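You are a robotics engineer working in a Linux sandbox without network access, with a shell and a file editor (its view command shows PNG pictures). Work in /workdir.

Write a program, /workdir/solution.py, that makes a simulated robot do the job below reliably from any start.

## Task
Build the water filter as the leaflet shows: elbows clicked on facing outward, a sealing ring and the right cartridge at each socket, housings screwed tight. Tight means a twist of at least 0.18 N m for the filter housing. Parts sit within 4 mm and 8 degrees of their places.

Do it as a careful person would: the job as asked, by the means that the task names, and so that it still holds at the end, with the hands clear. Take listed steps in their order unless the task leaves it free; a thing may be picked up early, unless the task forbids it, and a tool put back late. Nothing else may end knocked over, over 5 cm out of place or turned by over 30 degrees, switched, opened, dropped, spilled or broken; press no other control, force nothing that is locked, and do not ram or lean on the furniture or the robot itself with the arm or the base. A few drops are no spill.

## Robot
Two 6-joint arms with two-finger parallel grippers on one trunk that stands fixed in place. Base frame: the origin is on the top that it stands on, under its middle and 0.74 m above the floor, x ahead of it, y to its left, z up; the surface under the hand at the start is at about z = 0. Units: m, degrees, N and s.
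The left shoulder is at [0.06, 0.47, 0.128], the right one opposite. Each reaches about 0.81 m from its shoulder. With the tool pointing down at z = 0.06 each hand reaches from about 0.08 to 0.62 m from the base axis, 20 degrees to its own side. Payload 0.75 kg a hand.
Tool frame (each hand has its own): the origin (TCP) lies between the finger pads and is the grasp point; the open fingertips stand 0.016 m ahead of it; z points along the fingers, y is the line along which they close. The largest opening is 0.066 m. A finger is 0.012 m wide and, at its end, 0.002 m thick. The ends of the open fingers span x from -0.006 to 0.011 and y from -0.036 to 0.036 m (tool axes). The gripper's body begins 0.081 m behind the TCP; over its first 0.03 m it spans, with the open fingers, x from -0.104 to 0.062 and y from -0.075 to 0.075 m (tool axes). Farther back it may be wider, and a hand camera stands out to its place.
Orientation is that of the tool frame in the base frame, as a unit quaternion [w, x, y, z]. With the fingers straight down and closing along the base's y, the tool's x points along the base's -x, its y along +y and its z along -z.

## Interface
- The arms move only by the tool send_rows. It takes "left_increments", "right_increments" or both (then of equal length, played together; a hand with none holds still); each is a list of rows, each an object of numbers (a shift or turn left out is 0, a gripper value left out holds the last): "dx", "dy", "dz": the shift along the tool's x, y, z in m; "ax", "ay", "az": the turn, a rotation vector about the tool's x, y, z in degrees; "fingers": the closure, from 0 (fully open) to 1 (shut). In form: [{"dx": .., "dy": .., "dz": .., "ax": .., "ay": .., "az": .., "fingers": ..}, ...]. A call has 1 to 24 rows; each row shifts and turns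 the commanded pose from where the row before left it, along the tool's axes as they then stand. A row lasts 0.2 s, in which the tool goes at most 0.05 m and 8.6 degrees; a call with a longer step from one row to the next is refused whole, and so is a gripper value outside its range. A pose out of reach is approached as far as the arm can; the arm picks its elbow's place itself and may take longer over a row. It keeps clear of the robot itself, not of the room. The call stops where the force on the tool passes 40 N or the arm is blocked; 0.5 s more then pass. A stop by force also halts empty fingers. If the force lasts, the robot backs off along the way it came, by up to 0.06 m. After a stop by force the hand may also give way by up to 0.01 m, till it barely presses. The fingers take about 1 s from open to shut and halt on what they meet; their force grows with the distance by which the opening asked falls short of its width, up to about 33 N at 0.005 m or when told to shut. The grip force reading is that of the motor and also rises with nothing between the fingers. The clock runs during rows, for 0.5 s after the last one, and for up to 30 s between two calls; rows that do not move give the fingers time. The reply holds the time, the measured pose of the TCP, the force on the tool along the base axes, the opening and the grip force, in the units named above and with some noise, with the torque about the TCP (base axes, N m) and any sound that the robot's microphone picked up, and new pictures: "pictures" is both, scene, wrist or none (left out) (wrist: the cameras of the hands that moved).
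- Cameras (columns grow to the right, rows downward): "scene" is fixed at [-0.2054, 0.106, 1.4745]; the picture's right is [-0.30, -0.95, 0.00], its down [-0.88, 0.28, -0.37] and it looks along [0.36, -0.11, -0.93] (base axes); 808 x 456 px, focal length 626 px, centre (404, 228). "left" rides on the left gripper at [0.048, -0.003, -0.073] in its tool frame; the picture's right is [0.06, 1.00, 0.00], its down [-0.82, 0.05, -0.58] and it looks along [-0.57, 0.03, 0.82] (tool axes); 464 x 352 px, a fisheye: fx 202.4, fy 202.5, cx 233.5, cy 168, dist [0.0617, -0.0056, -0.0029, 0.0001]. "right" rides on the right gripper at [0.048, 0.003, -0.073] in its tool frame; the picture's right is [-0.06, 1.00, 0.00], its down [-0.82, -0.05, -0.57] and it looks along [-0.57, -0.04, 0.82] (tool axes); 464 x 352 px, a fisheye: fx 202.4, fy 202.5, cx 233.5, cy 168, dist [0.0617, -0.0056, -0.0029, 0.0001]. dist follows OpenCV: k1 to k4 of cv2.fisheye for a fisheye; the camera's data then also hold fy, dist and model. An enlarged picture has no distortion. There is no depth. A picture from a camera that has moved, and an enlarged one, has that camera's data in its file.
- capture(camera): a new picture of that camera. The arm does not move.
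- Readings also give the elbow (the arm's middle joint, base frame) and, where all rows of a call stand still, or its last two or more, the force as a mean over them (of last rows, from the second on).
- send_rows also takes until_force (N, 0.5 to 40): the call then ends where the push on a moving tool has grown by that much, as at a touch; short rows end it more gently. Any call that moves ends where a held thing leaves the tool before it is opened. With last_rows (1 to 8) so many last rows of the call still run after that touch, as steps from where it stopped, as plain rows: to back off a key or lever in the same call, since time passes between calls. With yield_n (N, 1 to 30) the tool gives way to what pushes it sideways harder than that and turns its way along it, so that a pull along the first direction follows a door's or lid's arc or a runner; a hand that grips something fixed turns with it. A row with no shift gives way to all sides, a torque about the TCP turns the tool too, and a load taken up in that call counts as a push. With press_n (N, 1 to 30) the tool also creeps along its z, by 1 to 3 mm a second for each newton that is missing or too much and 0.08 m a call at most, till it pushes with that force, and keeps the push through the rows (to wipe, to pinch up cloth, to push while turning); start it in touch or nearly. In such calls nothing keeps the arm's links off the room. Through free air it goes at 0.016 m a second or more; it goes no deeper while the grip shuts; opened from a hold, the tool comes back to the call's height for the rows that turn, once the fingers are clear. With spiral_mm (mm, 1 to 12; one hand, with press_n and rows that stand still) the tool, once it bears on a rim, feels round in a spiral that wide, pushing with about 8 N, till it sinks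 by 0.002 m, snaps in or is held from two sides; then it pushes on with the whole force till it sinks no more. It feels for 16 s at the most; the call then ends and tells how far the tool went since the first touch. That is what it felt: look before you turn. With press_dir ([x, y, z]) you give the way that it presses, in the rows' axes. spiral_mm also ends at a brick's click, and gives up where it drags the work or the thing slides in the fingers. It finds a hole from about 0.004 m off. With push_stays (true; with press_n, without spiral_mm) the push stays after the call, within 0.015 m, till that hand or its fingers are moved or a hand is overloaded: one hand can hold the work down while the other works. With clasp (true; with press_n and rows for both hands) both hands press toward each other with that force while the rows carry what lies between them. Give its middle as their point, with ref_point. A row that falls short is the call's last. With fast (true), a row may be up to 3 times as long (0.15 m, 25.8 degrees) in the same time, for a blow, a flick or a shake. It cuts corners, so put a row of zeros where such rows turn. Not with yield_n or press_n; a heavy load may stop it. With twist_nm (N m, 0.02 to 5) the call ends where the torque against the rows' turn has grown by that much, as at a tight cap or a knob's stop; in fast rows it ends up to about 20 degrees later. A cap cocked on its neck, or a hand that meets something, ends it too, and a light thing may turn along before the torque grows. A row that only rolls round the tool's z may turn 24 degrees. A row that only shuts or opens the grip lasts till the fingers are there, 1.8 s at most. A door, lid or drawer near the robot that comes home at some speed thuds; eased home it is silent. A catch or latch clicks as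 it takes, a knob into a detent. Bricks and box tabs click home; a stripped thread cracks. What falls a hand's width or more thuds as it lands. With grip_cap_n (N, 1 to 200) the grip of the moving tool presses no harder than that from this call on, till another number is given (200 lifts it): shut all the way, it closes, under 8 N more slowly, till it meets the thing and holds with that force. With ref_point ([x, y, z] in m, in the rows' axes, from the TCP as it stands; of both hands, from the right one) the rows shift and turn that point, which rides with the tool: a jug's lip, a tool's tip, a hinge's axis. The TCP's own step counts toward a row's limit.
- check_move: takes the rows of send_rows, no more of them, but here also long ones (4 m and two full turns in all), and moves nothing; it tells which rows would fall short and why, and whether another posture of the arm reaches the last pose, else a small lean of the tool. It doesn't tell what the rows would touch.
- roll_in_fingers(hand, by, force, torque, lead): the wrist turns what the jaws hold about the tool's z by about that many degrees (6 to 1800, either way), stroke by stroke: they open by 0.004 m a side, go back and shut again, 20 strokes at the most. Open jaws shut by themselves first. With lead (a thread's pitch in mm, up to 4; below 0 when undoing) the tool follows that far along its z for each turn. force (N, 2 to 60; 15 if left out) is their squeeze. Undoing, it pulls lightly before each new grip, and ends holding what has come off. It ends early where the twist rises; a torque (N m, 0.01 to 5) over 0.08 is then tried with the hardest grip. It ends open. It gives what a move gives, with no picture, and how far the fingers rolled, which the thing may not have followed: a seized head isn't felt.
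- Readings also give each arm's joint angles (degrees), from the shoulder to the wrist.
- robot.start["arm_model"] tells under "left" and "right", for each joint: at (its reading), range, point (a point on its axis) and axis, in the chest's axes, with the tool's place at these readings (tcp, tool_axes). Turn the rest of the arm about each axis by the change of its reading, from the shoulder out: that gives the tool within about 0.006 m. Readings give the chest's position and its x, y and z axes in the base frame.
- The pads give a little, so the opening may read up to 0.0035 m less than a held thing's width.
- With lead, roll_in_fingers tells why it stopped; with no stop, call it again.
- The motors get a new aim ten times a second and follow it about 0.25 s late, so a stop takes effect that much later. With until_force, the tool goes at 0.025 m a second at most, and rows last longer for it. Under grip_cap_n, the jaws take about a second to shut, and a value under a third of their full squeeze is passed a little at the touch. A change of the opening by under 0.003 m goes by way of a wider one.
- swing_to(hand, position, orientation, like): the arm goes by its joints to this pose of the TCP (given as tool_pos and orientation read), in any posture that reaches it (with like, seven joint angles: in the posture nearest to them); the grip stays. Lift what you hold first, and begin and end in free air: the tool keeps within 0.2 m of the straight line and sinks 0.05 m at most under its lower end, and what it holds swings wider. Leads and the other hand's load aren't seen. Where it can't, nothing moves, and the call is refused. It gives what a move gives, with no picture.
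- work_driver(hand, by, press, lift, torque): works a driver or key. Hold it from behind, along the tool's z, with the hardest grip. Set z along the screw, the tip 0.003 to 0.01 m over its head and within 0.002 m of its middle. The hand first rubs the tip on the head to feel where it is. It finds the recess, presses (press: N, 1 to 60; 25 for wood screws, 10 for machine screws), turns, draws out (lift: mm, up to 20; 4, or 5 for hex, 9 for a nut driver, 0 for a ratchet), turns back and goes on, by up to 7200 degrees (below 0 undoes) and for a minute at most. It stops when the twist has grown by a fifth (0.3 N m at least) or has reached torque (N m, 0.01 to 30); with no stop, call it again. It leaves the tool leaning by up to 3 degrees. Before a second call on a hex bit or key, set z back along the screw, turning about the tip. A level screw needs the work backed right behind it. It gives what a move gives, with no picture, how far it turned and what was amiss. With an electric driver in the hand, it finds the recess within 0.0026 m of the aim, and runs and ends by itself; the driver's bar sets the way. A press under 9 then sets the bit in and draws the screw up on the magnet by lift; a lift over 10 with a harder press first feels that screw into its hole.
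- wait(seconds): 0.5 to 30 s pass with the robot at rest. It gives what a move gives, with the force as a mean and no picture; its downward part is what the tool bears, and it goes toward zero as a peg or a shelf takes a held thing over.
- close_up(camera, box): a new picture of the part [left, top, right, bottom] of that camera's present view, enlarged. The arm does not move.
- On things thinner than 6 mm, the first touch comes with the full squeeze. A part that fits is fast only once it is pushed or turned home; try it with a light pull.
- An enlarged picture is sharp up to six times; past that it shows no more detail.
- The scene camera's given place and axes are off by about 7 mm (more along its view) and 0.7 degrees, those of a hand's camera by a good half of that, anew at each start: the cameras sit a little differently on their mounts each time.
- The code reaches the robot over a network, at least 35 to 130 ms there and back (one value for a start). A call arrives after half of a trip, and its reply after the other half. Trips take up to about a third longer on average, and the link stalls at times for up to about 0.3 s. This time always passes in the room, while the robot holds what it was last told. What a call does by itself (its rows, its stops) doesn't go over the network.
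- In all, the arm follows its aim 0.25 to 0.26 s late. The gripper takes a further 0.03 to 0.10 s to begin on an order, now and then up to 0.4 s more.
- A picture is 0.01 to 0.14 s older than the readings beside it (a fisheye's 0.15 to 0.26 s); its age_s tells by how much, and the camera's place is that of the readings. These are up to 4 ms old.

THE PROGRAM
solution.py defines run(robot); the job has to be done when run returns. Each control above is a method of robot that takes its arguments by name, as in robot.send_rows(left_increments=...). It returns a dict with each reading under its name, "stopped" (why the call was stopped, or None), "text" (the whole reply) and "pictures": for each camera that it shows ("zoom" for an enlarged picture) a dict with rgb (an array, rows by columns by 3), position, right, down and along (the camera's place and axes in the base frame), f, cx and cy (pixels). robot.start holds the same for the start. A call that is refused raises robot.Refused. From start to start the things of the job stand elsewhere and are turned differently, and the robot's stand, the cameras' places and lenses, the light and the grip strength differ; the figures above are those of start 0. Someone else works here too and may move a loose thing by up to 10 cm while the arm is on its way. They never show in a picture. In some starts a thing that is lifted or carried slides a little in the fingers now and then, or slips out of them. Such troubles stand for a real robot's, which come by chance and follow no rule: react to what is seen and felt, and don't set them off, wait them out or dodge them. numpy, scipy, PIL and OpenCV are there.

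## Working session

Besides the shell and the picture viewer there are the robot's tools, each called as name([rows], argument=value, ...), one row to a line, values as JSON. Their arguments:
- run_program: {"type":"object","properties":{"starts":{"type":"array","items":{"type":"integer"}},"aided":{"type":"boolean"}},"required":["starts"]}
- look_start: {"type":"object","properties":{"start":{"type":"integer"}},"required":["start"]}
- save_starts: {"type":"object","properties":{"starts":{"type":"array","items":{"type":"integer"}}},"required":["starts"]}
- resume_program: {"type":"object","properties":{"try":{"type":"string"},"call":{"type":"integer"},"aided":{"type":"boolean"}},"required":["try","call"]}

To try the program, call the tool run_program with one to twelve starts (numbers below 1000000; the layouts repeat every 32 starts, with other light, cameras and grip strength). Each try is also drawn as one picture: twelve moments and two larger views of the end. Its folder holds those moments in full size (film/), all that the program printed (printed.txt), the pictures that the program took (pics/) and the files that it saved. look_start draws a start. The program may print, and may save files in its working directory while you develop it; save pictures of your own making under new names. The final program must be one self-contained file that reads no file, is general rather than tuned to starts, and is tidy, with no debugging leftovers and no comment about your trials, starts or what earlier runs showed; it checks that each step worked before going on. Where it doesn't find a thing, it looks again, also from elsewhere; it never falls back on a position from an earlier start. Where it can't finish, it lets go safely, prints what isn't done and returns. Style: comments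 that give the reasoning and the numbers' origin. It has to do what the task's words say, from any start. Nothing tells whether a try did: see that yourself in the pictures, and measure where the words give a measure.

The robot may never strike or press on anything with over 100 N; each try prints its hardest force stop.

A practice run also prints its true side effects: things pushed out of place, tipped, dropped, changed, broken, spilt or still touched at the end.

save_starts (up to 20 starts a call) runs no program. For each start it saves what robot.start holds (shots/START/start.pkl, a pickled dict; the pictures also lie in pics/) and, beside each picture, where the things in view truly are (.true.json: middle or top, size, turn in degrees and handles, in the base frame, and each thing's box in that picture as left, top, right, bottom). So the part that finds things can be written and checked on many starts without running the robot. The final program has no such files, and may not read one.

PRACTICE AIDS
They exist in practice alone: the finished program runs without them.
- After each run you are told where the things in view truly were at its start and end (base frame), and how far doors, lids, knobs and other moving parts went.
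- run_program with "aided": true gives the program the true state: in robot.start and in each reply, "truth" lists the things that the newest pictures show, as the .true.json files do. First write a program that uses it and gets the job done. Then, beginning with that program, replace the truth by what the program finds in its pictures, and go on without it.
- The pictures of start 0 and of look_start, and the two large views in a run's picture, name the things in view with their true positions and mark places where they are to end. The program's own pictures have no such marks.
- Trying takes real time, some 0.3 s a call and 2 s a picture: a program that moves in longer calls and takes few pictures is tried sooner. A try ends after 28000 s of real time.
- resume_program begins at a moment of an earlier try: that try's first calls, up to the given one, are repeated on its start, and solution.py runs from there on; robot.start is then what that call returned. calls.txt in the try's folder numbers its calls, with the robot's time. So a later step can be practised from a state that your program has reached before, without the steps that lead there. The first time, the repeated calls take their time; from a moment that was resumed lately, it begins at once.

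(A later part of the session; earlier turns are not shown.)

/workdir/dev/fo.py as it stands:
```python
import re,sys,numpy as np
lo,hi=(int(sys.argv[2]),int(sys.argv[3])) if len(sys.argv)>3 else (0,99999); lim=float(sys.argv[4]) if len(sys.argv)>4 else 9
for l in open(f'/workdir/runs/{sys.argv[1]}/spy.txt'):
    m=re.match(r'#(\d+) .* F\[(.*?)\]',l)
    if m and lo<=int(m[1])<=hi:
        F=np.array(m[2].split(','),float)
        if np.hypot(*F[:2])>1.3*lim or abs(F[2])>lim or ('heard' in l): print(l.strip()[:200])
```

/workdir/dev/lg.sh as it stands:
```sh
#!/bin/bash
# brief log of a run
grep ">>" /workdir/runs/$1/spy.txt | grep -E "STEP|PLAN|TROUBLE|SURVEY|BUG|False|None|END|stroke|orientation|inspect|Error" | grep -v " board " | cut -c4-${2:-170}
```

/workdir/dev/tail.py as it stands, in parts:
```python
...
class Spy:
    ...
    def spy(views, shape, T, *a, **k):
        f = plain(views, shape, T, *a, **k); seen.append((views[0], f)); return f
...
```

```bash
cd /workdir/dev; ./lg.sh 030_start4; echo; ./lg.sh 030_start11
```

```text
37 TROUBLE the right arm cannot reach there
74 SURVEY 17s missing [] leaflet True [True, True] base [305.8 -50.8] -18.6
74 STEP blue elbow t=114.2 real=105 cpu=22
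81 orientation 0.9 3
81 inspect blue elbow [ 0.1  0.3 -1.4]mm [-10.    2.9  -0.3]deg tilt 95 mid [ 196.5 -264.6    5.9]
81 PLAN blue elbow [ 196.5 -264.6    5.9] tilt 95 cost 8.9 right lean 35 grip 60 [ 7.3 -7.6 29.9] stage [ 170.  -152.6    0. ] 0 6s
90 TROUBLE the right hand met something
132 SURVEY 17s missing [] leaflet True [True, True] base [306.2 -50.3] -18.6
132 STEP blue elbow t=249.2 real=225 cpu=58
140 orientation 0.91 3
140 inspect blue elbow [ 0.1  0.3 -1.2]mm [-0.5  4.1  0.9]deg tilt 95 mid [ 197.1 -263.9    8. ]
140 PLAN blue elbow [ 197.1 -263.9    8. ] tilt 95 cost 10.5 right lean 7 grip 90 [  7.3 -10.5  19.1] stage [  95.5 -195.9    9.3] 90 5s
168 PLAN blue elbow [ 111.5 -189.2   12.7] tilt 92 cost 7.5 left lean 52 grip 40 [ 7.3 -9.  28.2]  3s
172 TROUBLE the blue elbow has been moved
211 SURVEY 23s missing [] leaflet True [True, True] base [307.3 -51. ] -18.5
211 STEP blue elbow t=410.0 real=373 cpu=101
220 orientation 0.93 3
220 inspect blue elbow [-0.2 -1.1 -4.1]mm [17.6 -4.8  0.2]deg tilt 93 mid [ 111.8 -195.9    9.1]
220 PLAN blue elbow [ 111.8 -195.9    9.1] tilt 93 cost 13.5 right lean 7 grip 90 [  4.3 -10.5  25.1] stage [ 127.  -189.9    9.3] 90 4s
222 PLAN blue elbow [ 111.6 -194.     9.3] tilt 93 cost 13.5 right lean 7 grip 90 [  4.3 -10.5  25.1] stage [ 127.  -189.9    9.3] 90 5s
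241 PLAN blue elbow [ 109.9 -188.2   12.6] tilt 92 cost 7.3 right lean 42 grip 50 [ 7.3 -6.1 31.1] stage [  77.5 -158.5    0. ] 0 3s
243 PLAN blue elbow [ 108.7 -186.8    9.3] tilt 92 cost 7.3 right lean 42 grip 50 [ 7.3 -6.1 31.1] stage [  77.5 -158.5    0. ] 0 4s
268 PLAN blue elbow [  81.3 -163.    22.1] tilt 2 cost 2.1 right lean 2 grip 0 [ 2.9 -0.6 30.5]  0s
307 STEP green elbow t=597.9 real=534 cpu=137
310 TROUBLE the right arm fell short by 0.061 m (None)
311 TROUBLE the right arm fell short by 0.055 m (None)
315 orientation 0.86 3
315 inspect green elbow [-0.2  2.8 -0. ]mm [-12.6  -0.8 -18.4]deg tilt 179 mid [ 178.9 -340.5   12.9]
315 PLAN green elbow [ 178.9 -340.5   12.9] tilt 179 cost 12.5 right lean 39 grip 140 [ 7.3  9.  16. ] stage [ 127.  -182.9    9.3] 90 6s
317 PLAN green elbow [ 180.6 -340.4   14. ] tilt 179 cost 12.5 right lean 39 grip 140 [ 7.3  9.  16. ] stage [ 127.  -182.9    9.3] 90 5s
327 TROUBLE the fingers closed to 0.039 m on the green elbow
368 SURVEY 11s missing [] leaflet True [True, True] base [306.3 -50.7] -18.7
368 STEP green elbow t=724.3 real=643 cpu=174
376 orientation 0.92 3
376 inspect green elbow [-2.6  3.7  0.7]mm [-21.4  -8.2 -37.4]deg tilt 179 mid [ 176.3 -340.3   13.8]
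376 PLAN green elbow [ 176.3 -340.3   13.8] tilt 179 cost 14.5 right lean 39 grip 140 [ 7.3  9.  16. ] stage [ 127.  -182.9    9.3] 90 4s
378 PLAN green elbow [ 179.5 -342.2   14. ] tilt 179 cost 14.5 right lean 39 grip 140 [ 7.3  9.  16. ] stage [ 127.  -182.9    9.3] 90 4s
401 PLAN green elbow [ 111.3 -189.2   11.3] tilt 91 cost 8.5 right lean 42 grip 50 [ 4.3  6.1 31.1] stage [  82.5 -153.6    0. ] 0 5s
426 PLAN green elbow [  79.3 -159.5   21.2] tilt 2 cost 2.1 right lean 2 grip 0 [ 2.9  0.6 30.5]  0s
458 STEP sealing ring t=889.3 real=785 cpu=203
458 PLAN sealing ring [307.2 303.1  23.7] tilt 1 cost 4.3 left lean 19 grip 20 [-1.1  0.  14.3]  1s
461 PLAN sealing ring [307.8 302.3  23. ] tilt 0 cost 4.3 left lean 20 grip 20 [-1.1  0.  14.3]  2s
499 STEP sealing ring t=941.5 real=840 cpu=210
499 PLAN sealing ring [301.9 220.   21.4] tilt 1 cost 3.2 left lean 1 grip 0 [ 3.  0. 14.]  1s
534 STEP sealing ring t=983.2 real=881 cpu=214
534 PLAN sealing ring [295.9 137.7  20.6] tilt 2 cost 3.9 left lean 9 grip 10 [ 5.   0.  13.3]  2s
571 STEP membrane cartridge t=1030.8 real=928 cpu=219
571 PLAN membrane cartridge [374.8 309.6  64.4] tilt 1 cost 2.2 left lean 29 grip 30 [-0.2  0.  93.3]  2s
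574 PLAN membrane cartridge [372.  309.2  64.5] tilt 0 cost 2.2 left lean 30 grip 30 [-0.2  0.  93.3]  1s
616 STEP carbon cartridge t=1088.5 real=986 cpu=227
616 PLAN carbon cartridge [371.5 140.9  64.5] tilt 0 cost 1.6 left lean 10 grip 10 [ 2.   0.  92.9]  2s
618 PLAN carbon cartridge [370.  144.7  64.4] tilt 0 cost 1.6 left lean 10 grip 10 [ 2.   0.  92.9]  2s
657 STEP sediment cartridge t=1143.0 real=1051 cpu=235
657 PLAN sediment cartridge [441.  214.8  64.5] tilt 0 cost 1.6 left lean 10 grip 10 [ 2.   0.  92.9]  2s
659 PLAN sediment cartridge [442.3 212.3  64.6] tilt 0 cost 1.6 left lean 10 grip 10 [ 2.   0.  92.9]  1s
696 STEP filter housing t=1190.2 real=1108 cpu=241
696 PLAN filter housing [ 370.2 -320.5   75.6] tilt 1 cost 1.8 right lean 19 grip 20 [  1.3   0.  115.3]  1s
699 PLAN filter housing [ 371.8 -319.9   74.9] tilt 1 cost 1.8 right lean 19 grip 20 [  1.3   0.  115.3]  1s
739 stroke right 19 lean 0
799 STEP filter housing t=1384.1 real=1351 cpu=252
799 PLAN filter housing [ 442.  -459.5   74.9] tilt 1 cost 1.6 right lean 9 grip 10 [  2.2   0.  115. ]  1s
801 PLAN filter housing [ 440.7 -458.9   74.8] tilt 0 cost 1.6 right lean 10 grip 10 [  2.2   0.  115. ]  1s
837 stroke right 19 lean 0
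907 STEP filter housing t=1589.4 real=1653 cpu=262
914 orientation 0.83 3
914 inspect filter housing [ 0.3 -0.   0.1]mm [-0.1  0.   0.3]deg tilt 91 mid [ 502.1 -130.1   28.5]
914 PLAN filter housing [ 502.1 -130.1   28.5] tilt 91 cost 10.8 right lean 30 grip 90 [ 9.5  3.  27. ] stage [  17.5 -186.4   27.7] 90 6s
916 PLAN filter housing [ 499.3 -127.6   28.4] tilt 91 cost 7.3 right lean 15 grip 90 [ 9.5 -3.  27. ] stage [  17.5 -186.4   27.7] 90 6s
922 see False sup 0.61 n86 [0. 0. 0.]mm [0. 0. 0.]deg
922 TROUBLE the filter housing is not where it was
962 SURVEY 11s missing [] leaflet True [True, True] base [307.7 -56.6] -22.3
962 STEP filter housing t=1692.4 real=1748 cpu=289
969 orientation 0.83 3
969 inspect filter housing [-0.1  0.   0.1]mm [-0.1  0.  -0.1]deg tilt 90 mid [ 502.4 -128.9   25.8]
969 PLAN filter housing [ 502.4 -128.9   25.8] tilt 90 cost 11.2 right lean 35 grip 110 [ 7.9  0.  23.9] stage [ 124.2 -142.2   27.7] 90 7s
994 PLAN filter housing [  77.4 -184.7   29.9] tilt 90 cost 4.3 right lean 10 grip 80 [ -3.9   0.  113.7]  4s
1037 see False sup 0.41 n28 [0. 0. 0.]mm [0. 0. 0.]deg
1040 stroke right 19 lean 0
1101 END t=1986.0 real=2082 cpu=316

76 SURVEY 19s missing [] leaflet True [True, True] base [318.7 -41.1] 28.2
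76 STEP blue elbow t=117.3 real=110 cpu=24
83 orientation 0.95 3
83 inspect blue elbow [-0.3  3.1  0.4]mm [10.2  1.  -1.2]deg tilt 1 mid [ 306.6 -202.5   15.8]
83 PLAN blue elbow [ 306.6 -202.5   15.8] tilt 1 cost 2.6 right lean 1 grip 0 [-2.9  0.6 30.5]  0s
86 PLAN blue elbow [ 306.3 -199.    17.1] tilt 1 cost 2.3 right lean 1 grip 0 [-2.9  0.6 30.5]  0s
120 STEP green elbow t=214.4 real=198 cpu=42
127 orientation 0.94 3
127 inspect green elbow [-1.4 -1.3  0.1]mm [-4.3  4.8  1. ]deg tilt 1 mid [ 279.9 -399.9   28.9]
127 PLAN green elbow [ 279.9 -399.9   28.9] tilt 1 cost 2.2 right lean 11 grip 10 [ 1.3 -0.3 30.9]  0s
129 PLAN green elbow [ 281.6 -400.2   29.2] tilt 1 cost 2.2 right lean 11 grip 10 [ 1.3 -0.3 30.9]  0s
160 STEP sealing ring t=282.8 real=270 cpu=59
160 PLAN sealing ring [287.2 319.3  21.6] tilt 1 cost 3.1 left lean 1 grip 0 [ 3.  0. 14.]  1s
196 STEP sealing ring t=329.7 real=313 cpu=63
196 PLAN sealing ring [287.2 237.2  22.1] tilt 1 cost 3.2 left lean 1 grip 0 [ 3.  0. 14.]  1s
230 STEP sealing ring t=372.9 real=357 cpu=67
230 PLAN sealing ring [288.  154.6  23.2] tilt 2 cost 3.2 left lean 2 grip 0 [ 3.  0. 14.]  1s
273 STEP membrane cartridge t=426.9 real=404 cpu=71
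273 PLAN membrane cartridge [363.2 382.   52.9] tilt 1 cost 1.6 left lean 9 grip 10 [ 2.   0.  92.9]  1s
276 PLAN membrane cartridge [361.3 386.   52.8] tilt 1 cost 1.6 left lean 9 grip 10 [ 2.   0.  92.9]  1s
316 STEP carbon cartridge t=487.2 real=463 cpu=77
316 PLAN carbon cartridge [390.4 124.4  64.5] tilt 1 cost 1.6 left lean 9 grip 10 [ 2.   0.  92.9]  1s
318 PLAN carbon cartridge [386.2 126.2  64.6] tilt 0 cost 1.6 left lean 10 grip 10 [ 2.   0.  92.9]  2s
354 STEP sediment cartridge t=535.0 real=511 cpu=85
354 PLAN sediment cartridge [550.8 244.   17.1] tilt 91 cost 4.3 left lean 29 grip 60 [-3.3  0.  92.3]  3s
356 PLAN sediment cartridge [549.  243.6  16.5] tilt 91 cost 4.3 left lean 29 grip 60 [-3.3  0.  92.3]  3s
395 STEP filter housing t=590.0 real=564 cpu=94
395 PLAN filter housing [ 377.1 -269.9   74.8] tilt 1 cost 2.2 right lean 29 grip 30 [  0.3   0.  115.4]  1s
398 PLAN filter housing [ 377.6 -268.6   74.9] tilt 1 cost 2.2 right lean 29 grip 30 [  0.3   0.  115.4]  1s
439 stroke left 12 lean 7
519 STEP filter housing t=816.5 real=803 cpu=103
529 orientation 0.76 3
529 inspect filter housing [-0.  -0.1 -0.9]mm [-0.  -0.8  0.1]deg tilt 90 mid [ 528.9 -367.5   28.9]
529 PLAN filter housing [ 528.9 -367.5   28.9] tilt 90 cost 5.7 right lean 18 grip 80 [ -3.9   0.  113.7]  2s
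573 stroke right 19 lean 0
608 TROUBLE the right hand met something
649 SURVEY 8s missing [] leaflet True [True, True] base [319.3 -39.5] 28.2
649 STEP filter housing t=1067.6 real=1065 cpu=120
649 stroke right 19 lean 0
682 STEP filter housing t=1137.5 real=1149 cpu=122
689 orientation 0.92 3
689 inspect filter housing [-0.3  0.   0.1]mm [ 0.1 -0.   0.3]deg tilt 90 mid [ 368.3 -546.    28.1]
689 PLAN filter housing [ 368.3 -546.    28.1] tilt 90 cost 5.3 right lean 0 grip 90 [ 9.5  0.  57. ] stage [  35.8 -142.2   27.7] 90 7s
691 PLAN filter housing [ 369.8 -544.5   28.1] tilt 90 cost 5.3 right lean 0 grip 90 [ 9.5  0.  57. ] stage [  35.8 -142.2   27.7] 90 6s
715 PLAN filter housing [  80.4 -188.4   30.4] tilt 89 cost 3.8 right lean 29 grip 60 [ -2.4   0.  114.8]  3s
718 PLAN filter housing [  82.7 -192.2   28.6] tilt 90 cost 3.8 right lean 30 grip 60 [ -2.4   0.  114.8]  3s
761 stroke right 19 lean 0
840 END t=1433.6 real=1550 cpu=151
```

```bash
cd /workdir/dev; python3 fo.py 030_start4 0 9999 14 | grep -v "snap" | cut -c1-230; echo; python3 fo.py 030_start11 0 9999 14 | cut -c1-230
```

```text
#150 t=312.4 send_rows {'right_increments': 6} [0.1962, -0.2512, 0.0209] F[-2.5, -1.5, 16.1] M[0.11, 0.27, 0.04] w=0.043 stops so far: 1, the hardest at 51 N
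#151 t=313.4 send_rows {'right_increments': 2} [0.1962, -0.2511, 0.0207] F[-1.3, -0.9, 22.4] M[0.22, 0.41, 0.04] w=0.0429 stops so far: 1, the hardest at 51 N
#152 t=314.4 send_rows {'right_increments': 2} [0.1961, -0.2509, 0.0206] F[-2.9, -1.1, 32.4] M[0.42, 0.64, 0.1] w=0.043 stops so far: 1, the hardest at 51 N
#250 t=525.4 send_rows {'right_increments': 3} [0.088, -0.178, 0.0171] F[-7.9, -5.9, 23.1] M[0.43, -0.19, 0.11] w=0.0432 stops so far: 2, the hardest at 51 N
#251 t=526.6 send_rows {'right_increments': 3} [0.088, -0.1778, 0.017] F[-10.3, -8.3, 31.7] M[0.55, -0.13, 0.14] w=0.0425 stops so far: 2, the hardest at 51 N
#261 t=541.1 send_rows {'right_increments': 3} [0.0811, -0.166, 0.0317] F[0.2, 0.4, 15.4] M[0.08, 0.2, -0.08] w=0.0321 stops so far: 3, the hardest at 51 N
#262 t=542.1 send_rows {'right_increments': 2} [0.0807, -0.1659, 0.0318] F[-1.7, -2.5, 19.0] M[0.03, 0.24, 0.0] w=0.0321 stops so far: 3, the hardest at 51 N
#263 t=543.1 send_rows {'right_increments': 2} [0.0809, -0.1663, 0.0317] F[-2.0, 1.0, 20.7] M[0.05, 0.14, -0.06] w=0.0321 stops so far: 3, the hardest at 51 N
#324 t=653.2 send_rows {'right_increments': 2} [0.1724, -0.3289, 0.0144] F[-5.7, 7.1, 14.7] M[-0.25, 0.21, -0.34] w=0.0435 stops so far: 3, the hardest at 51 N
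#325 t=654.2 send_rows {'right_increments': 2} [0.1723, -0.3289, 0.0143] F[-8.5, 6.4, 21.9] M[-0.34, 0.26, -0.39] w=0.0436 stops so far: 3, the hardest at 51 N
#326 t=655.2 send_rows {'right_increments': 2} [0.1726, -0.3285, 0.0144] F[-9.1, 5.7, 19.3] M[-0.35, 0.46, -0.37] w=0.0445 stops so far: 3, the hardest at 51 N
#386 t=786.9 send_rows {'right_increments': 2} [0.1728, -0.3286, 0.0146] F[-3.8, 6.7, 14.4] M[-0.23, 0.2, -0.31] w=0.0443 stops so far: 4, the hardest at 51 N
#387 t=787.9 send_rows {'right_increments': 2} [0.1727, -0.3286, 0.0146] F[-2.5, 8.5, 15.6] M[-0.26, 0.24, -0.32] w=0.0443 stops so far: 4, the hardest at 51 N
#388 t=788.9 send_rows {'right_increments': 2} [0.1726, -0.3286, 0.0146] F[-4.0, 9.5, 16.9] M[-0.04, 0.26, -0.27] w=0.0438 stops so far: 4, the hardest at 51 N
#407 t=823.2 send_rows {'right_increments': 6} [0.0865, -0.1831, 0.0177] F[-8.3, -7.8, 21.7] M[-0.65, 0.0, -0.34] w=0.0446 stops so far: 4, the hardest at 51 N
#408 t=824.4 send_rows {'right_increments': 3} [0.0864, -0.1831, 0.0175] F[-12.3, -10.4, 28.9] M[-0.83, 0.05, -0.42] w=0.0446 stops so far: 4, the hardest at 51 N

#115 t=209.3 send_rows {'right_increments': 10, 'press_n': 13} [0.2477, -0.1268, 0.0584] F[-1.7, -4.4, 11.8] M[-0.15, 0.07, -0.02] w=0.0179 heard: snap
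#155 t=277.5 send_rows {'right_increments': 10, 'press_n': 13} [0.4327, -0.0242, 0.0618] F[-5.6, -5.7, 13.4] M[-0.25, 0.13, 0.0] w=0.0177 heard: snap
```

```bash
cd /workdir/dev; cat > seg.sh <<'E'
#!/bin/bash
# seg.sh run first last [width]
awk -v a=$2 -v b=$3 '{n=($1==">>")?$2:substr($1,2)} n+0>=a && n+0<=b' /workdir/runs/$1/spy.txt | grep -v "close_up\|capture" | sed -E "s/send_rows //; s/_increments//; s/'//g" | cut -c1-${4:-170}
E
chmod +x seg.sh; ./seg.sh 030_start4 82 90; echo; ./seg.sh 030_start4 166 172; echo;  ./seg.sh 030_start4 308 327
```

```text
#82 t=166.2 {right: 2, grip_cap_n: 200} [0.1909, -0.3054, 0.0607] F[-0.2, -0.8, 0.8] M[0.05, 0.04, 0.09] w=0.0439 
#83 t=172.2 {right: 24} [0.1561, -0.2521, 0.0753] F[-0.4, 3.1, -0.5] M[-0.06, -0.03, -0.04] w=0.0439 
#84 t=173.4 {right: 3} [0.1518, -0.2725, 0.0576] F[-0.2, 2.5, -0.6] M[-0.07, -0.04, -0.09] w=0.0439 
>> 85 see True sup 0.95 n156 [2.2 8.9 3.1]mm [-2.8 -0.5 -0.6]deg
#86 t=175.9 {right: 7} [0.1683, -0.2604, 0.0336] F[-0.1, -2.5, -0.1] M[-0.04, -0.02, -0.07] w=0.0439 
#87 t=176.9 {right: 2} [0.1695, -0.2575, 0.0368] F[0.1, -0.7, -1.4] M[0.04, 0.11, 0.0] w=0.0439 
#88 t=177.9 {right: 2} [0.1676, -0.2576, 0.0354] F[0.4, 3.3, -0.6] M[-0.03, -0.08, -0.02] w=0.0439 
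>> 89 see True sup 0.88 n145 [ 0.4  0.9 -0. ]mm [-0.9  0.1 -0.1]deg
#90 t=180.3 {right: 6} [0.1773, -0.2557, 0.02] F[1.5, -2.2, 4.0] M[0.16, 0.06, 0.08] w=0.0441 stops so far: 1, the hardest at 51 N | stopped in row 6 (right hand): the fo
>> 90 TROUBLE the right hand met something
>> 90 RECOVER

#166 t=335.2 {right: 5} [0.1124, -0.1932, 0.038] F[-0.2, 0.9, -2.1] M[0.08, -0.04, 0.02] w=0.0445 stops so far: 2, the hardest at 51 N
#167 t=337.2 {right: 7} [0.1129, -0.192, 0.0771] F[0.3, -0.2, -2.6] M[0.09, -0.01, 0.01] w=0.0445 stops so far: 2, the hardest at 51 N
>> 168 see True sup 0.91 n148 [ 1.8 -2.5  4.2]mm [0.4 3.6 1. ]deg
>> 168 PLAN blue elbow [ 111.5 -189.2   12.7] tilt 92 cost 7.5 left lean 52 grip 40 [ 7.3 -9.  28.2]  3s
#169 t=345.8 {right: 24} [0.2539, -0.3361, 0.2697] F[-0.4, 0.8, -2.0] M[0.08, -0.08, 0.0] w=0.0445 stops so far: 2, the hardest at 51 N
#170 t=348.4 {right: 10} [0.2616, -0.4122, 0.2929] F[0.8, -0.1, -1.7] M[0.0, -0.09, -0.02] w=0.0445 stops so far: 2, the hardest at 51 N
#171 t=353.7 {left: 23} [0.2121, -0.096, 0.1051] F[-0.3, 0.7, 1.3] M[0.06, 0.01, -0.07] w=0.0661 stops so far: 2, the hardest at 51 N
>> 172 board left [-1.9  1.3 -1.8]mm [0.1 0.2 0.1]deg
>> 172 TROUBLE the blue elbow has been moved
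>> 172 around blu 0.44/1.0 [ 2.6 -7.   0.1]
>> 172 RECOVER

#308 t=603.7 {right: 21} [0.1399, -0.3232, 0.069] F[-0.1, 1.0, 1.4] M[-0.07, -0.03, -0.03] w=0.0437 stops so far: 3, the hardest at 51 N
#310 t=606.2 {right: 20} [0.1502, -0.3647, 0.081] F[2.9, 0.6, 0.1] M[-0.02, -0.14, 0.12] w=0.0437 right hand out of reach, approached as far as the arm can: row 9 (row 9:
>> 310 TROUBLE the right arm fell short by 0.061 m (None)
#311 t=608.6 {right: 16} [0.1593, -0.3855, 0.1001] F[0.2, 0.3, 1.7] M[-0.04, 0.0, 0.01] w=0.0435 right hand out of reach, approached as far as the arm can: row 8 (row 8: 
>> 311 TROUBLE the right arm fell short by 0.055 m (None)
#312 t=610.6 {right: 7} [0.2309, -0.3905, 0.0971] F[-2.5, 0.0, 0.0] M[-0.07, -0.07, -0.02] w=0.0435 stops so far: 3, the hardest at 51 N
#314 t=615.3 {right: 20} [0.2031, -0.3563, 0.0758] F[3.4, 1.0, -1.0] M[0.02, 0.12, 0.04] w=0.0435 stops so far: 3, the hardest at 51 N
>> 315 orientation 0.86 3
>> 315 inspect green elbow [-0.2  2.8 -0. ]mm [-12.6  -0.8 -18.4]deg tilt 179 mid [ 178.9 -340.5   12.9]
>> 315 PLAN green elbow [ 178.9 -340.5   12.9] tilt 179 cost 12.5 right lean 39 grip 140 [ 7.3  9.  16. ] stage [ 127.  -182.9    9.3] 90 6s
#316 t=638.8 {right: 24} [0.1158, -0.2504, 0.1345] F[-0.1, 0.4, 1.3] M[-0.07, -0.03, -0.02] w=0.0435 stops so far: 3, the hardest at 51 N
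>> 317 board right [ 1.4  4.2 -0.1]mm [ 0.1 -0.   0.4]deg
>> 317 around gre 0.87/1.0 [ 1.7  0.1 -0. ] fil 0.64/0.7 [-2.5 -0.3 -0. ]
>> 317 PLAN green elbow [ 180.6 -340.4   14. ] tilt 179 cost 12.5 right lean 39 grip 140 [ 7.3  9.  16. ] stage [ 127.  -182.9    9.3] 90 5s
#318 t=646.0 {right: 2, grip_cap_n: 200} [0.1156, -0.2511, 0.1336] F[0.2, 0.1, 1.6] M[-0.04, 0.0, -0.04] w=0.0435 stops so far: 3, the hardest at 51 N
#319 t=647.8 {right: 6} [0.1557, -0.3047, 0.0555] F[0.1, 1.3, 1.5] M[-0.07, 0.03, -0.07] w=0.0435 stops so far: 3, the hardest at 51 N
>> 320 see True sup 0.94 n166 [-0.7  3.1  2.8]mm [ 0.8  1.  -2.2]deg
#321 t=650.0 {right: 6} [0.1648, -0.3163, 0.0345] F[1.3, 1.1, 2.6] M[-0.11, 0.05, -0.07] w=0.0435 stops so far: 3, the hardest at 51 N
>> 322 see True sup 0.89 n153 [0.5 0.8 0. ]mm [ 0.4 -0.2  0.5]deg
#323 t=652.2 {right: 6} [0.1724, -0.3289, 0.0144] F[-2.8, 2.3, 10.0] M[-0.16, 0.09, -0.14] w=0.0435 stops so far: 3, the hardest at 51 N
#324 t=653.2 {right: 2} [0.1724, -0.3289, 0.0144] F[-5.7, 7.1, 14.7] M[-0.25, 0.21, -0.34] w=0.0435 stops so far: 3, the hardest at 51 N
#325 t=654.2 {right: 2} [0.1723, -0.3289, 0.0143] F[-8.5, 6.4, 21.9] M[-0.34, 0.26, -0.39] w=0.0436 stops so far: 3, the hardest at 51 N
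#326 t=655.2 {right: 2} [0.1726, -0.3285, 0.0144] F[-9.1, 5.7, 19.3] M[-0.35, 0.46, -0.37] w=0.0445 stops so far: 3, the hardest at 51 N
#327 t=656.2 {right: 2, grip_cap_n: 200} [0.1735, -0.3291, 0.0146] F[0.8, 0.1, 1.8] M[-0.03, -0.06, 0.06] w=0.039 stops so far: 4, the hardest at 51 N | stopped in row 1 
>> 327 TROUBLE the fingers closed to 0.039 m on the green elbow
>> 327 RECOVER
```

```bash
cd /workdir; wc -l src/*; cat src/00_head* src/10_geometry*
```

```text
    11 src/00_head.py
   119 src/10_geometry.py
   316 src/20_vision.py
   403 src/30_shapes.py
   391 src/40_arm.py
   173 src/50_room.py
   200 src/60_find.py
   269 src/70_bench.py
   143 src/75_plan.py
   193 src/80_handle.py
   191 src/85_fit.py
   133 src/90_job.py
  2542 total
"""Builds the drinking water filter."""

import copy
import itertools
import math
import re

import cv2
import numpy as np
from scipy.sparse.csgraph import dijkstra
from scipy.spatial.transform import Rotation
# ---------------------------------------------------------------------------
# Geometry: poses are 4x4 matrices, angles are degrees, lengths are metres.
# ---------------------------------------------------------------------------

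X, Y, Z = np.eye(3)


def unit(v):
    v = np.asarray(v, float)
    return v / (np.sqrt((v * v).sum(-1, keepdims=True)) + 1e-12)


def cross(a, b):
    """As np.cross, which is several times slower on small arrays."""
    return a[..., [1, 2, 0]] * b[..., [2, 0, 1]] - a[..., [2, 0, 1]] * b[..., [1, 2, 0]]


def turn(axis, degrees):
    return Rotation.from_rotvec(np.radians(degrees) * unit(axis)).as_matrix()


def rx(degrees):
    c, s = math.cos(math.radians(degrees)), math.sin(math.radians(degrees))
    return np.array([[1, 0, 0], [0, c, -s], [0, s, c]])


def ry(degrees):
    c, s = math.cos(math.radians(degrees)), math.sin(math.radians(degrees))
    return np.array([[c, 0, s], [0, 1, 0], [-s, 0, c]])


def rz(degrees):
    c, s = math.cos(math.radians(degrees)), math.sin(math.radians(degrees))
    return np.array([[c, -s, 0], [s, c, 0], [0, 0, 1]])


def pose(position=(0, 0, 0), axes=None):
    T = np.eye(4)
    T[:3, 3] = position
    if axes is not None:
        T[:3, :3] = axes
    return T


def inv(T):
    return pose(-T[:3, :3].T @ T[:3, 3], T[:3, :3].T)


def apply(T, points):
    return np.asarray(points) @ T[:3, :3].T + T[:3, 3]


def shifted(T, by):
    return pose(T[:3, 3] + by, T[:3, :3])


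def backed(tool, by):
    return tool @ pose((0, 0, -by))


def nudge(T, step):
    """T moved by a shift and a rotation vector (rad) given in its own axes."""
    return T @ pose(step[:3], Rotation.from_rotvec(step[3:]).as_matrix())


def difference(A, B):
    """The step for which nudge(A, step) is B."""
    D = inv(A) @ B
    return np.r_[D[:3, 3], Rotation.from_matrix(D[:3, :3]).as_rotvec()]


def gap(A, B):
    """Distance and angle between two poses."""
    step = difference(A, B)
    return np.linalg.norm(step[:3]), math.degrees(np.linalg.norm(step[3:]))


def angle(a, b):
    return math.degrees(math.acos(np.clip(unit(a) @ unit(b), -1, 1)))


def heading(v):
    return math.degrees(math.atan2(v[1], v[0]))


def wrap(degrees):
    return (degrees + 180) % 360 - 180


def aligning(a, b):
    """The least rotation that takes direction a to direction b."""
    axis = cross(a, b)
    return turn(axis, angle(a, b)) if np.linalg.norm(axis) > 1e-9 else np.eye(3)


def frame(z):
    """Axes with the given z, their x as near to the base frame's x as may be."""
    z = unit(z)
    y = unit(cross(z, X if abs(z[0]) < 0.999 else Y))
    return np.array([cross(y, z), y, z]).T


def circle(radius, z=0.0, centre=(0, 0), n=48):
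    t = np.linspace(0, 2 * np.pi, n, endpoint=False)
    return np.c_[centre[0] + radius * np.cos(t), centre[1] + radius * np.sin(t), np.full(n, z)]


def lathe(*profile, centre=(0, 0), n=48):
    """Corner points of a convex solid turned about z, from (radius, z) pairs."""
    return np.vstack([circle(r, z, centre, n) for r, z in profile])


def box(x, y, z):
    return np.array(list(itertools.product(x, y, z)), float)


def grid(x, y, z):
    """Evenly spaced points, from (first, last, count) along each axis."""
    return box(*(np.linspace(*axis) for axis in (x, y, z)))
```

```bash
cd /workdir; cat src/40_arm*
```

```text
# ---------------------------------------------------------------------------
# The arms: kinematics, the error of their readings, and moving them.
# ---------------------------------------------------------------------------

SIDES = ("left", "right")
# Link sizes and joint ranges are those of robot.start["arm_model"]. The six moving
# joints are counted the same way in both arms: the left arm reads three of them negated.
UPPER_ARM, FOREARM, HAND = np.array([0.06, 0.0, 0.3]), 0.3, 0.2
JOINT_SIGNS = {"left": np.array([-1, 1, 1, -1, 1, -1]), "right": np.ones(6)}
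JOINT_AXES = (2, 1, 1, 2, 1, 2)
# Kept inside the ranges by what the readings may be off, and clear of the two
# singular postures: the straight elbow (11 degrees) and the straight wrist (0).
LOWEST = np.array([-120.0, -80, 23, -140, 14, -168])
HIGHEST = np.array([120.0, 66, 165, 140, 121, 168])
# A joint sticks until its aim is ahead of it by these degrees, and these more for each N m
# that it bears: nine tenths of what small steps to and fro measure, so as not to overshoot.
STICTION, STICTION_BY_LOAD = np.array([0.16, 0.22, 0.28, 0.14, 0.21, 0.12]), np.array([0, 0.08, 0, 0, 0, 0])


class Trouble(Exception):
    """A step did not work out."""


class NoWay(Trouble):
    """An arm did not get where it was sent."""


def spins(axis, degrees):
    c, s = np.cos(np.radians(degrees)), np.sin(np.radians(degrees))
    R = np.zeros(np.shape(degrees) + (3, 3))
    i, j = (axis + 1) % 3, (axis + 2) % 3
    R[..., axis, axis], R[..., i, i], R[..., j, j], R[..., j, i], R[..., i, j] = 1, c, c, s, -s
    return R


def links(q, shoulder):
    """Elbow, wrist, tool pose and joint axes for joint angles (..., 6)."""
    R, frames = np.eye(3), []
    for k, axis in enumerate(JOINT_AXES):
        R = R @ spins(axis, q[..., k])
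        frames.append(R)
    elbow = shoulder + frames[1] @ UPPER_ARM
    wrist = elbow + FOREARM * frames[2][..., 2]
    tool = np.zeros(q.shape[:-1] + (4, 4))
    tool[..., :3, :3], tool[..., :3, 3], tool[..., 3, 3] = R, wrist + HAND * R[..., 2], 1
    return elbow, wrist, tool, np.stack([F[..., axis] for F, axis in zip(frames, JOINT_AXES)], -2)


def joints_for(tool, shoulder):
    """Joint angles, elbow up and wrist bent down, for tool poses (..., 4, 4)."""
    R = tool[..., :3, :3]
    wrist = tool[..., :3, 3] - HAND * R[..., 2] - shoulder
    out = np.hypot(wrist[..., 0], wrist[..., 1])
    upper, crank = np.linalg.norm(UPPER_ARM), math.atan2(UPPER_ARM[0], UPPER_ARM[2])
    bend = np.arccos(np.clip((out ** 2 + wrist[..., 2] ** 2 - upper ** 2 - FOREARM ** 2) / (2 * upper * FOREARM), -1, 1))
    lean = np.arctan2(out, wrist[..., 2]) - np.arctan2(FOREARM * np.sin(bend), upper + FOREARM * np.cos(bend))
    first = np.degrees([np.arctan2(wrist[..., 1], wrist[..., 0]), lean - crank, bend + crank])
    M = np.swapaxes(spins(2, first[0]) @ spins(1, first[1] + first[2]), -1, -2) @ R
    last = np.degrees([np.arctan2(M[..., 1, 2], M[..., 0, 2]), np.arccos(np.clip(M[..., 2, 2], -1, 1)),
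                       np.arctan2(M[..., 2, 1], -M[..., 2, 0])])
    return np.moveaxis(np.concatenate([first, last]), 0, -1)


def in_range(q):
    return np.all((q >= LOWEST) & (q <= HIGHEST), -1)


def quaternion_pose(position, wxyz):
    return pose(position, Rotation.from_quat(np.roll(wxyz, -1)).as_matrix())


class Arm:
    """One arm. Its poses are the true ones, as far as the calibration knows them."""

    # The readings' error: each joint's offset (degrees), each joint's sag (degrees for
    # each N m of weight it bears), the camera's place on its mount (m, rad) and a shift
    # of the whole arm (m). These are their standard deviations before any picture.
    OFFSET, SAG, MOUNT, SHIFT = slice(0, 6), slice(6, 12), slice(12, 18), slice(18, 21)
    ERROR_SPREAD = np.r_[1, 1, 1.5, 2.5, 2.5, 4, 0.01, 0.15, 0.4, 1, 1, 1, [0.004] * 3, [0.006] * 3, [0.0015] * 3]

    def __init__(self, link, side):
        self.link, self.side = link, side
        start = link.reply
        self.shoulder = np.add(start["chest position"], start["arm_model"][side]["point"][1])
        self.lens = View(start["pictures"][side])
        self.nominal_mount = inv(self.read_pose) @ self.lens.read_pose
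        self.calibration = None
        self.heading = np.zeros(6)
        self.holding = self.in_hand = None
        # While the hand is close to things: the free pose to which it can go straight back.
        self.retreat = None

    def frozen(self):
        """The arm as it reads now. Its poses still gain from what the calibration learns later."""
        arm = copy.copy(self)
        arm.link = copy.copy(self.link)
        return arm

    @property
    def error(self):
        return self.calibration.state[self.calibration.span[self.side]]

    def reading(self, name):
        return np.array(self.link.reply[f"{self.side}_{name}"])

    @property
    def read_pose(self):
        return quaternion_pose(self.reading("tool_pos"), self.reading("orientation"))

    @property
    def read_joints(self):
        return np.delete(self.reading("joint angles"), 2) * JOINT_SIGNS[self.side]

    @property
    def width(self):
        return float(self.reading("grip_width"))

    @property
    def load(self):
        """The held part's pose."""
        return self.tool @ self.in_hand

    def weight_on(self, q):
        """The torque of gravity on each joint. Rough masses do, since the sag's size is fitted."""
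        elbow, wrist, tool, axes = links(q, self.shoulder)
        masses = ((0.8, 1, (self.shoulder + elbow) / 2), (0.7, 2, (elbow + wrist) / 2),
                  (0.8, 5, apply(tool, [-0.01, 0, -0.11])))
        pivots = np.array([self.shoulder, self.shoulder, elbow, wrist, wrist, wrist])
        return sum((np.arange(6) <= last) * (np.cross(at - pivots, -9.81 * mass * Z) * axes).sum(1)
                   for mass, last, at in masses)

    def joint_error(self, q, error):
        return error[self.OFFSET] + error[self.SAG] * self.weight_on(q)

    def tool_under(self, error):
        q = self.read_joints
        read, true = links(np.array([q, q + self.joint_error(q, error)]), self.shoulder)[2]
        return shifted(true @ inv(read) @ self.read_pose, error[self.SHIFT])

    def mount_under(self, error):
        return nudge(self.nominal_mount, error[self.MOUNT])

    @property
    def tool(self):
        return self.tool_under(self.error)

    @property
    def camera(self):
        return self.tool @ self.mount_under(self.error)

    @property
    def origin(self):
        return self.shoulder + self.error[self.SHIFT]

    def joints_for(self, tool):
        return joints_for(np.asarray(tool), self.origin)

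    @property
    def joints(self):
        """The true joint angles now."""
        q = self.read_joints
        q = q + self.joint_error(q, self.error)
        finer = self.joints_for(self.tool)
        return finer if np.abs(finer - q).max() < 3 else q

    def send(self, rows, **options):
        reply = self.link.call("send_rows", **{f"{self.side}_increments": rows}, **options)
        # No part is as thin as this between the fingers.
        if self.holding is not None and self.width < 0.008:
            lost, self.holding = self.holding, None
            raise Trouble(f"the {lost.name} has slipped out of the fingers")
        return reply

    def rows_along(self, path):
        """Rows that take the tool through these joint angles, leading each joint by its stiction."""
        aims, turned_at = [], self.joints
        for q in [turned_at, *path]:
            moves = np.abs(q - turned_at) > 0.08
            self.heading = np.where(moves, np.sign(q - turned_at), self.heading)
            turned_at = np.where(moves, q, turned_at)
            lead = self.heading * (STICTION + STICTION_BY_LOAD * np.abs(self.weight_on(q)))
            aims.append(q + lead - self.joint_error(q, self.error))
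        tools, rows = links(np.array(aims), self.shoulder)[2], []
        for a, b in zip(tools, tools[1:]):
            step = difference(a, b)
            parts = int(max(np.linalg.norm(step[:3]) / 0.049, np.linalg.norm(step[3:]) / 0.148)) + 1
            for k in range(parts):
                shift = Rotation.from_rotvec(-step[3:] * k / parts).apply(step[:3]) / parts
                values = np.r_[shift, np.degrees(step[3:]) / parts]
                rows.append(dict(zip(("dx", "dy", "dz", "ax", "ay", "az"), values.tolist())))
        return rows

    def paced(self, corners, speed):
        """Joint angles, one set for each row, along straight joint paths with a gentle start and end."""
        corners = np.vstack([self.joints, corners])
        fine = np.vstack([corners[:1]] + [np.linspace(a, b, 2 + int(np.abs(b - a).max()))[1:]
                                          for a, b in zip(corners, corners[1:])])
        tools = links(fine, self.origin)[2]
        way = np.linalg.norm(np.diff(tools[:, :3, 3], axis=0), axis=1)
        swing = np.linalg.norm(np.diff(tools[:, :3, :3], axis=0), axis=(1, 2)) / math.sqrt(2)
        # A row lasts 0.2 s. A turn counts as the way of a point 0.3 m out, so that at
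        # the top speed of 0.2 m/s it stays under the 8.6 degrees that a row may have.
        cost = np.r_[0, np.cumsum(np.maximum(way, 0.3 * swing) / (0.2 * speed) + 1e-9)]
        n = int(cost[-1] + min(2, 3 * cost[-1])) + 1
        pace = np.minimum(1, np.minimum(np.arange(1, n + 1), np.arange(n, 0, -1)) / 3)
        at = np.cumsum(pace) / pace.sum() * cost[-1]
        return np.array([np.interp(at, cost, column) for column in fine.T]).T

    def follow(self, corners, speed=0.2, **options):
        """Moves through the joint angles; tells why the robot stopped short, if it did."""
        rows = self.rows_along(self.paced(corners, speed)) + [{}]
        for first in range(0, len(rows), 24):
            stopped = self.send(rows[first:first + 24], **options)["stopped"]
            if stopped:
                return stopped
        return None

    def line_to(self, tool):
        """Joint angles along the straight line to a tool pose."""
        start = self.tool
        step = difference(start, tool)
        n = 1 + int(max(np.linalg.norm(step[:3]) / 0.005, np.linalg.norm(step[3:]) / 0.05))
        path = np.vstack([self.joints, self.joints_for([nudge(start, step * k / n) for k in range(1, n + 1)])])
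        path = np.unwrap(path, period=360, axis=0)
        if np.abs(np.diff(path, axis=0)).max() > 25:
            raise NoWay("the arm cannot go straight there")
        return path[1:]

    def glide(self, tool, speed=0.1, **options):
        return self.follow(self.line_to(tool), speed, **options)

    def settle(self, tool, point=(0, 0, 0), across=0.001, height=0.002, degrees=1.0, tries=5):
        """Corrects until a point of the tool is where it would be in that pose."""
        for attempt in range(tries + 1):
            miss = apply(self.tool, point) - apply(tool, point)
            if np.hypot(*miss[:2]) < across and abs(miss[2]) < height and gap(self.tool, tool)[1] < degrees:
                return True
            if attempt < tries:
                self.glide(tool)
        return False

    def press(self, newtons, rows, **options):
        """Pushes straight down for so many rows."""
        down = -self.read_pose[2, :3]
        return self.send([{}] * rows, press_n=newtons, press_dir=down.tolist(), **options)

    def set_opening(self, width, force=200):
        self.send([{"fingers": float(np.clip(1 - width / OPEN, 0, 1))}, {}], grip_cap_n=force)

    def view(self, picture):
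        return self.masked(View(picture, self.camera))

    def masked(self, view):
        return view.without([apply(self.tool, solid) for solid in gripper_solids(self.width)], int(view.focal[0] / 80))

    def picture(self):
        return self.link.ask("capture", camera=self.side)["pictures"][self.side]

    def look(self):
        return self.view(self.picture())

    def look_closely(self, points, margin):
        """An enlarged picture that takes in the points and a margin (m) round them."""
        wide = self.lens.at(self.camera)
        pixels = np.clip(wide.pixels(points), 0, wide.size)
        border = margin * wide.focal[0] / np.linalg.norm(points - wide.eye, axis=1).min()
        low = np.clip(pixels.min(0) - border, 0, wide.size - 24)
        high = np.clip(pixels.max(0) + border, low + 24, wide.size)
        reply = self.link.ask("close_up", camera=self.side, box=np.r_[low, high].astype(int).tolist())
        return self.view(reply["pictures"]["zoom"])


class Link:
    """The robot and its newest readings."""

    def __init__(self, robot):
        self.robot, self.reply, self.sounds = robot, robot.start, []

    def ask(self, name, **arguments):
        try:
            return getattr(self.robot, name)(**arguments)
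        except self.robot.Refused as refusal:
            raise Trouble(f"the robot refused {name}: {refusal}") from refusal

    def call(self, name, **arguments):
        reply = self.ask(name, **arguments)
        self.reply = {**self.reply, **reply}
        self.sounds += [word for line in re.findall("heard:.*", reply["text"]) for word in re.findall(r"\w+", line)[1:]]
        return reply


class Landmark:
    """A big thing that stands flat on the table. Its x, y and heading belong to the calibration's state."""

    def __init__(self, calibration, first, outline):
        self.calibration, self.span, self.outline = calibration, slice(first, first + 3), outline
        self.found = False

    def pose_under(self, state):
        x, y, yaw = state[self.span]
        return pose((x, y, 0), rz(yaw))

    @property
    def pose(self):
        return self.pose_under(self.calibration.state)

    def loosen(self, shift, degrees):
        self.calibration.covariance[self.span, self.span] += np.diag([shift, shift, degrees]) ** 2

    def guess(self, T, shift, degrees):
        """Forgets where it was."""
        self.calibration.state[self.span] = T[0, 3], T[1, 3], heading(T[:3, 0])
        self.calibration.covariance[self.span] = self.calibration.covariance[:, self.span] = 0
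        self.loosen(shift, degrees)


class Calibration:
    """A Kalman filter for the errors of both arms and the places of the base and the two boards."""

    # What the error model leaves over, at the tool.
    UNEXPLAINED = spread(0.0008, 0.25)
    # Fewer points of a landmark's outline than this might be any straight edge.
    LEAST_POINTS = 50

    def __init__(self, arms):
        n = len(Arm.ERROR_SPREAD)
        self.state = np.zeros(9 + 2 * n)
        self.covariance = np.diag(np.r_[np.ones(9), Arm.ERROR_SPREAD, Arm.ERROR_SPREAD] ** 2)
        self.base = Landmark(self, 0, base_outline)
        self.boards = [Landmark(self, first, board_outline) for first in (3, 6)]
        self.span = {arm.side: slice(9 + k * n, 9 + (k + 1) * n) for k, arm in enumerate(arms)}
        for arm in arms:
            arm.calibration = self

    def slopes(self, predict):
        here = predict(self.state)
        return np.array([difference(here, predict(self.state + step)) for step in 1e-4 * np.eye(len(self.state))]).T / 1e-4

    def learn(self, predict, seen, noise):
        """Takes in one pose that a camera saw; refuses it if it lies over five deviations off."""
        slopes, miss = self.slopes(predict), difference(predict(self.state), seen)
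        weight = np.linalg.inv(slopes @ self.covariance @ slopes.T + noise)
        if miss @ weight @ miss > 45:
            return False
        gain = self.covariance @ slopes.T @ weight
        self.state = self.state + gain @ miss
        self.covariance = self.covariance - gain @ slopes @ self.covariance
        self.covariance = (self.covariance + self.covariance.T) / 2
        return True

    def in_camera(self, arm, landmark):
        """The landmark's pose in the arm's camera, as a function of the state."""
        cameras = {}

        def predict(state):
            error = state[self.span[arm.side]]
            if error.tobytes() not in cameras:
                cameras[error.tobytes()] = inv(arm.tool_under(error) @ arm.mount_under(error))
            return cameras[error.tobytes()] @ landmark.pose_under(state)
        return predict

    def sight(self, arm, view, landmark):
        """The landmark's pose as this view shows it, or None. The filter learns from it."""
        predict, expected = self.in_camera(arm, landmark), landmark.pose
        slopes, unexplained = self.slopes(predict), spread_about(expected, self.UNEXPLAINED, arm.tool)
        covariance = slopes @ self.covariance @ slopes.T + unexplained
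        loose = 4 * covariance + spread(0.002, 0.5)
        for start in (expected, None):
            start = search(view, landmark.outline, expected, loose) if start is None else start
            found = fit([view], landmark.outline, start, 4 * loose, expected)
            if found.support > 0.8 and found.count > self.LEAST_POINTS:
                local = fit([view], landmark.outline, found.pose, covariance, expected, reaches=(2, 2))
                if self.learn(predict, inv(view.pose) @ found.pose, np.linalg.inv(found.information + np.eye(6)) + unexplained):
                    # The same pose relative to the camera, whose own pose has just been corrected.
                    return arm.camera @ inv(view.pose) @ local.pose
        return None

    def learn_mount(self, arm, picture):
        """Finds the camera's place on the hand from the open, empty fingers in its picture."""
        def tool_in_camera(state):
            return inv(arm.mount_under(state[self.span[arm.side]]))

        view, outline = View(picture, arm.camera), fingers_outline(arm.width)
        # Only the step from the nearly black fingers counts, not steps among lighter things.
        view.log = np.minimum(view.log, np.float32(math.log(120)))
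        loose = spread_about(arm.tool, spread(0.004, 0.4), view.pose)
        found = fit([view], outline, search(view, outline, arm.tool, loose), 4 * loose, arm.tool)
        if found.support < 0.9:
            return False
        noise = np.linalg.inv(found.information + np.eye(6)) + spread(0.0002, 0.1)
        return self.learn(tool_in_camera, inv(view.pose) @ found.pose, noise)
```

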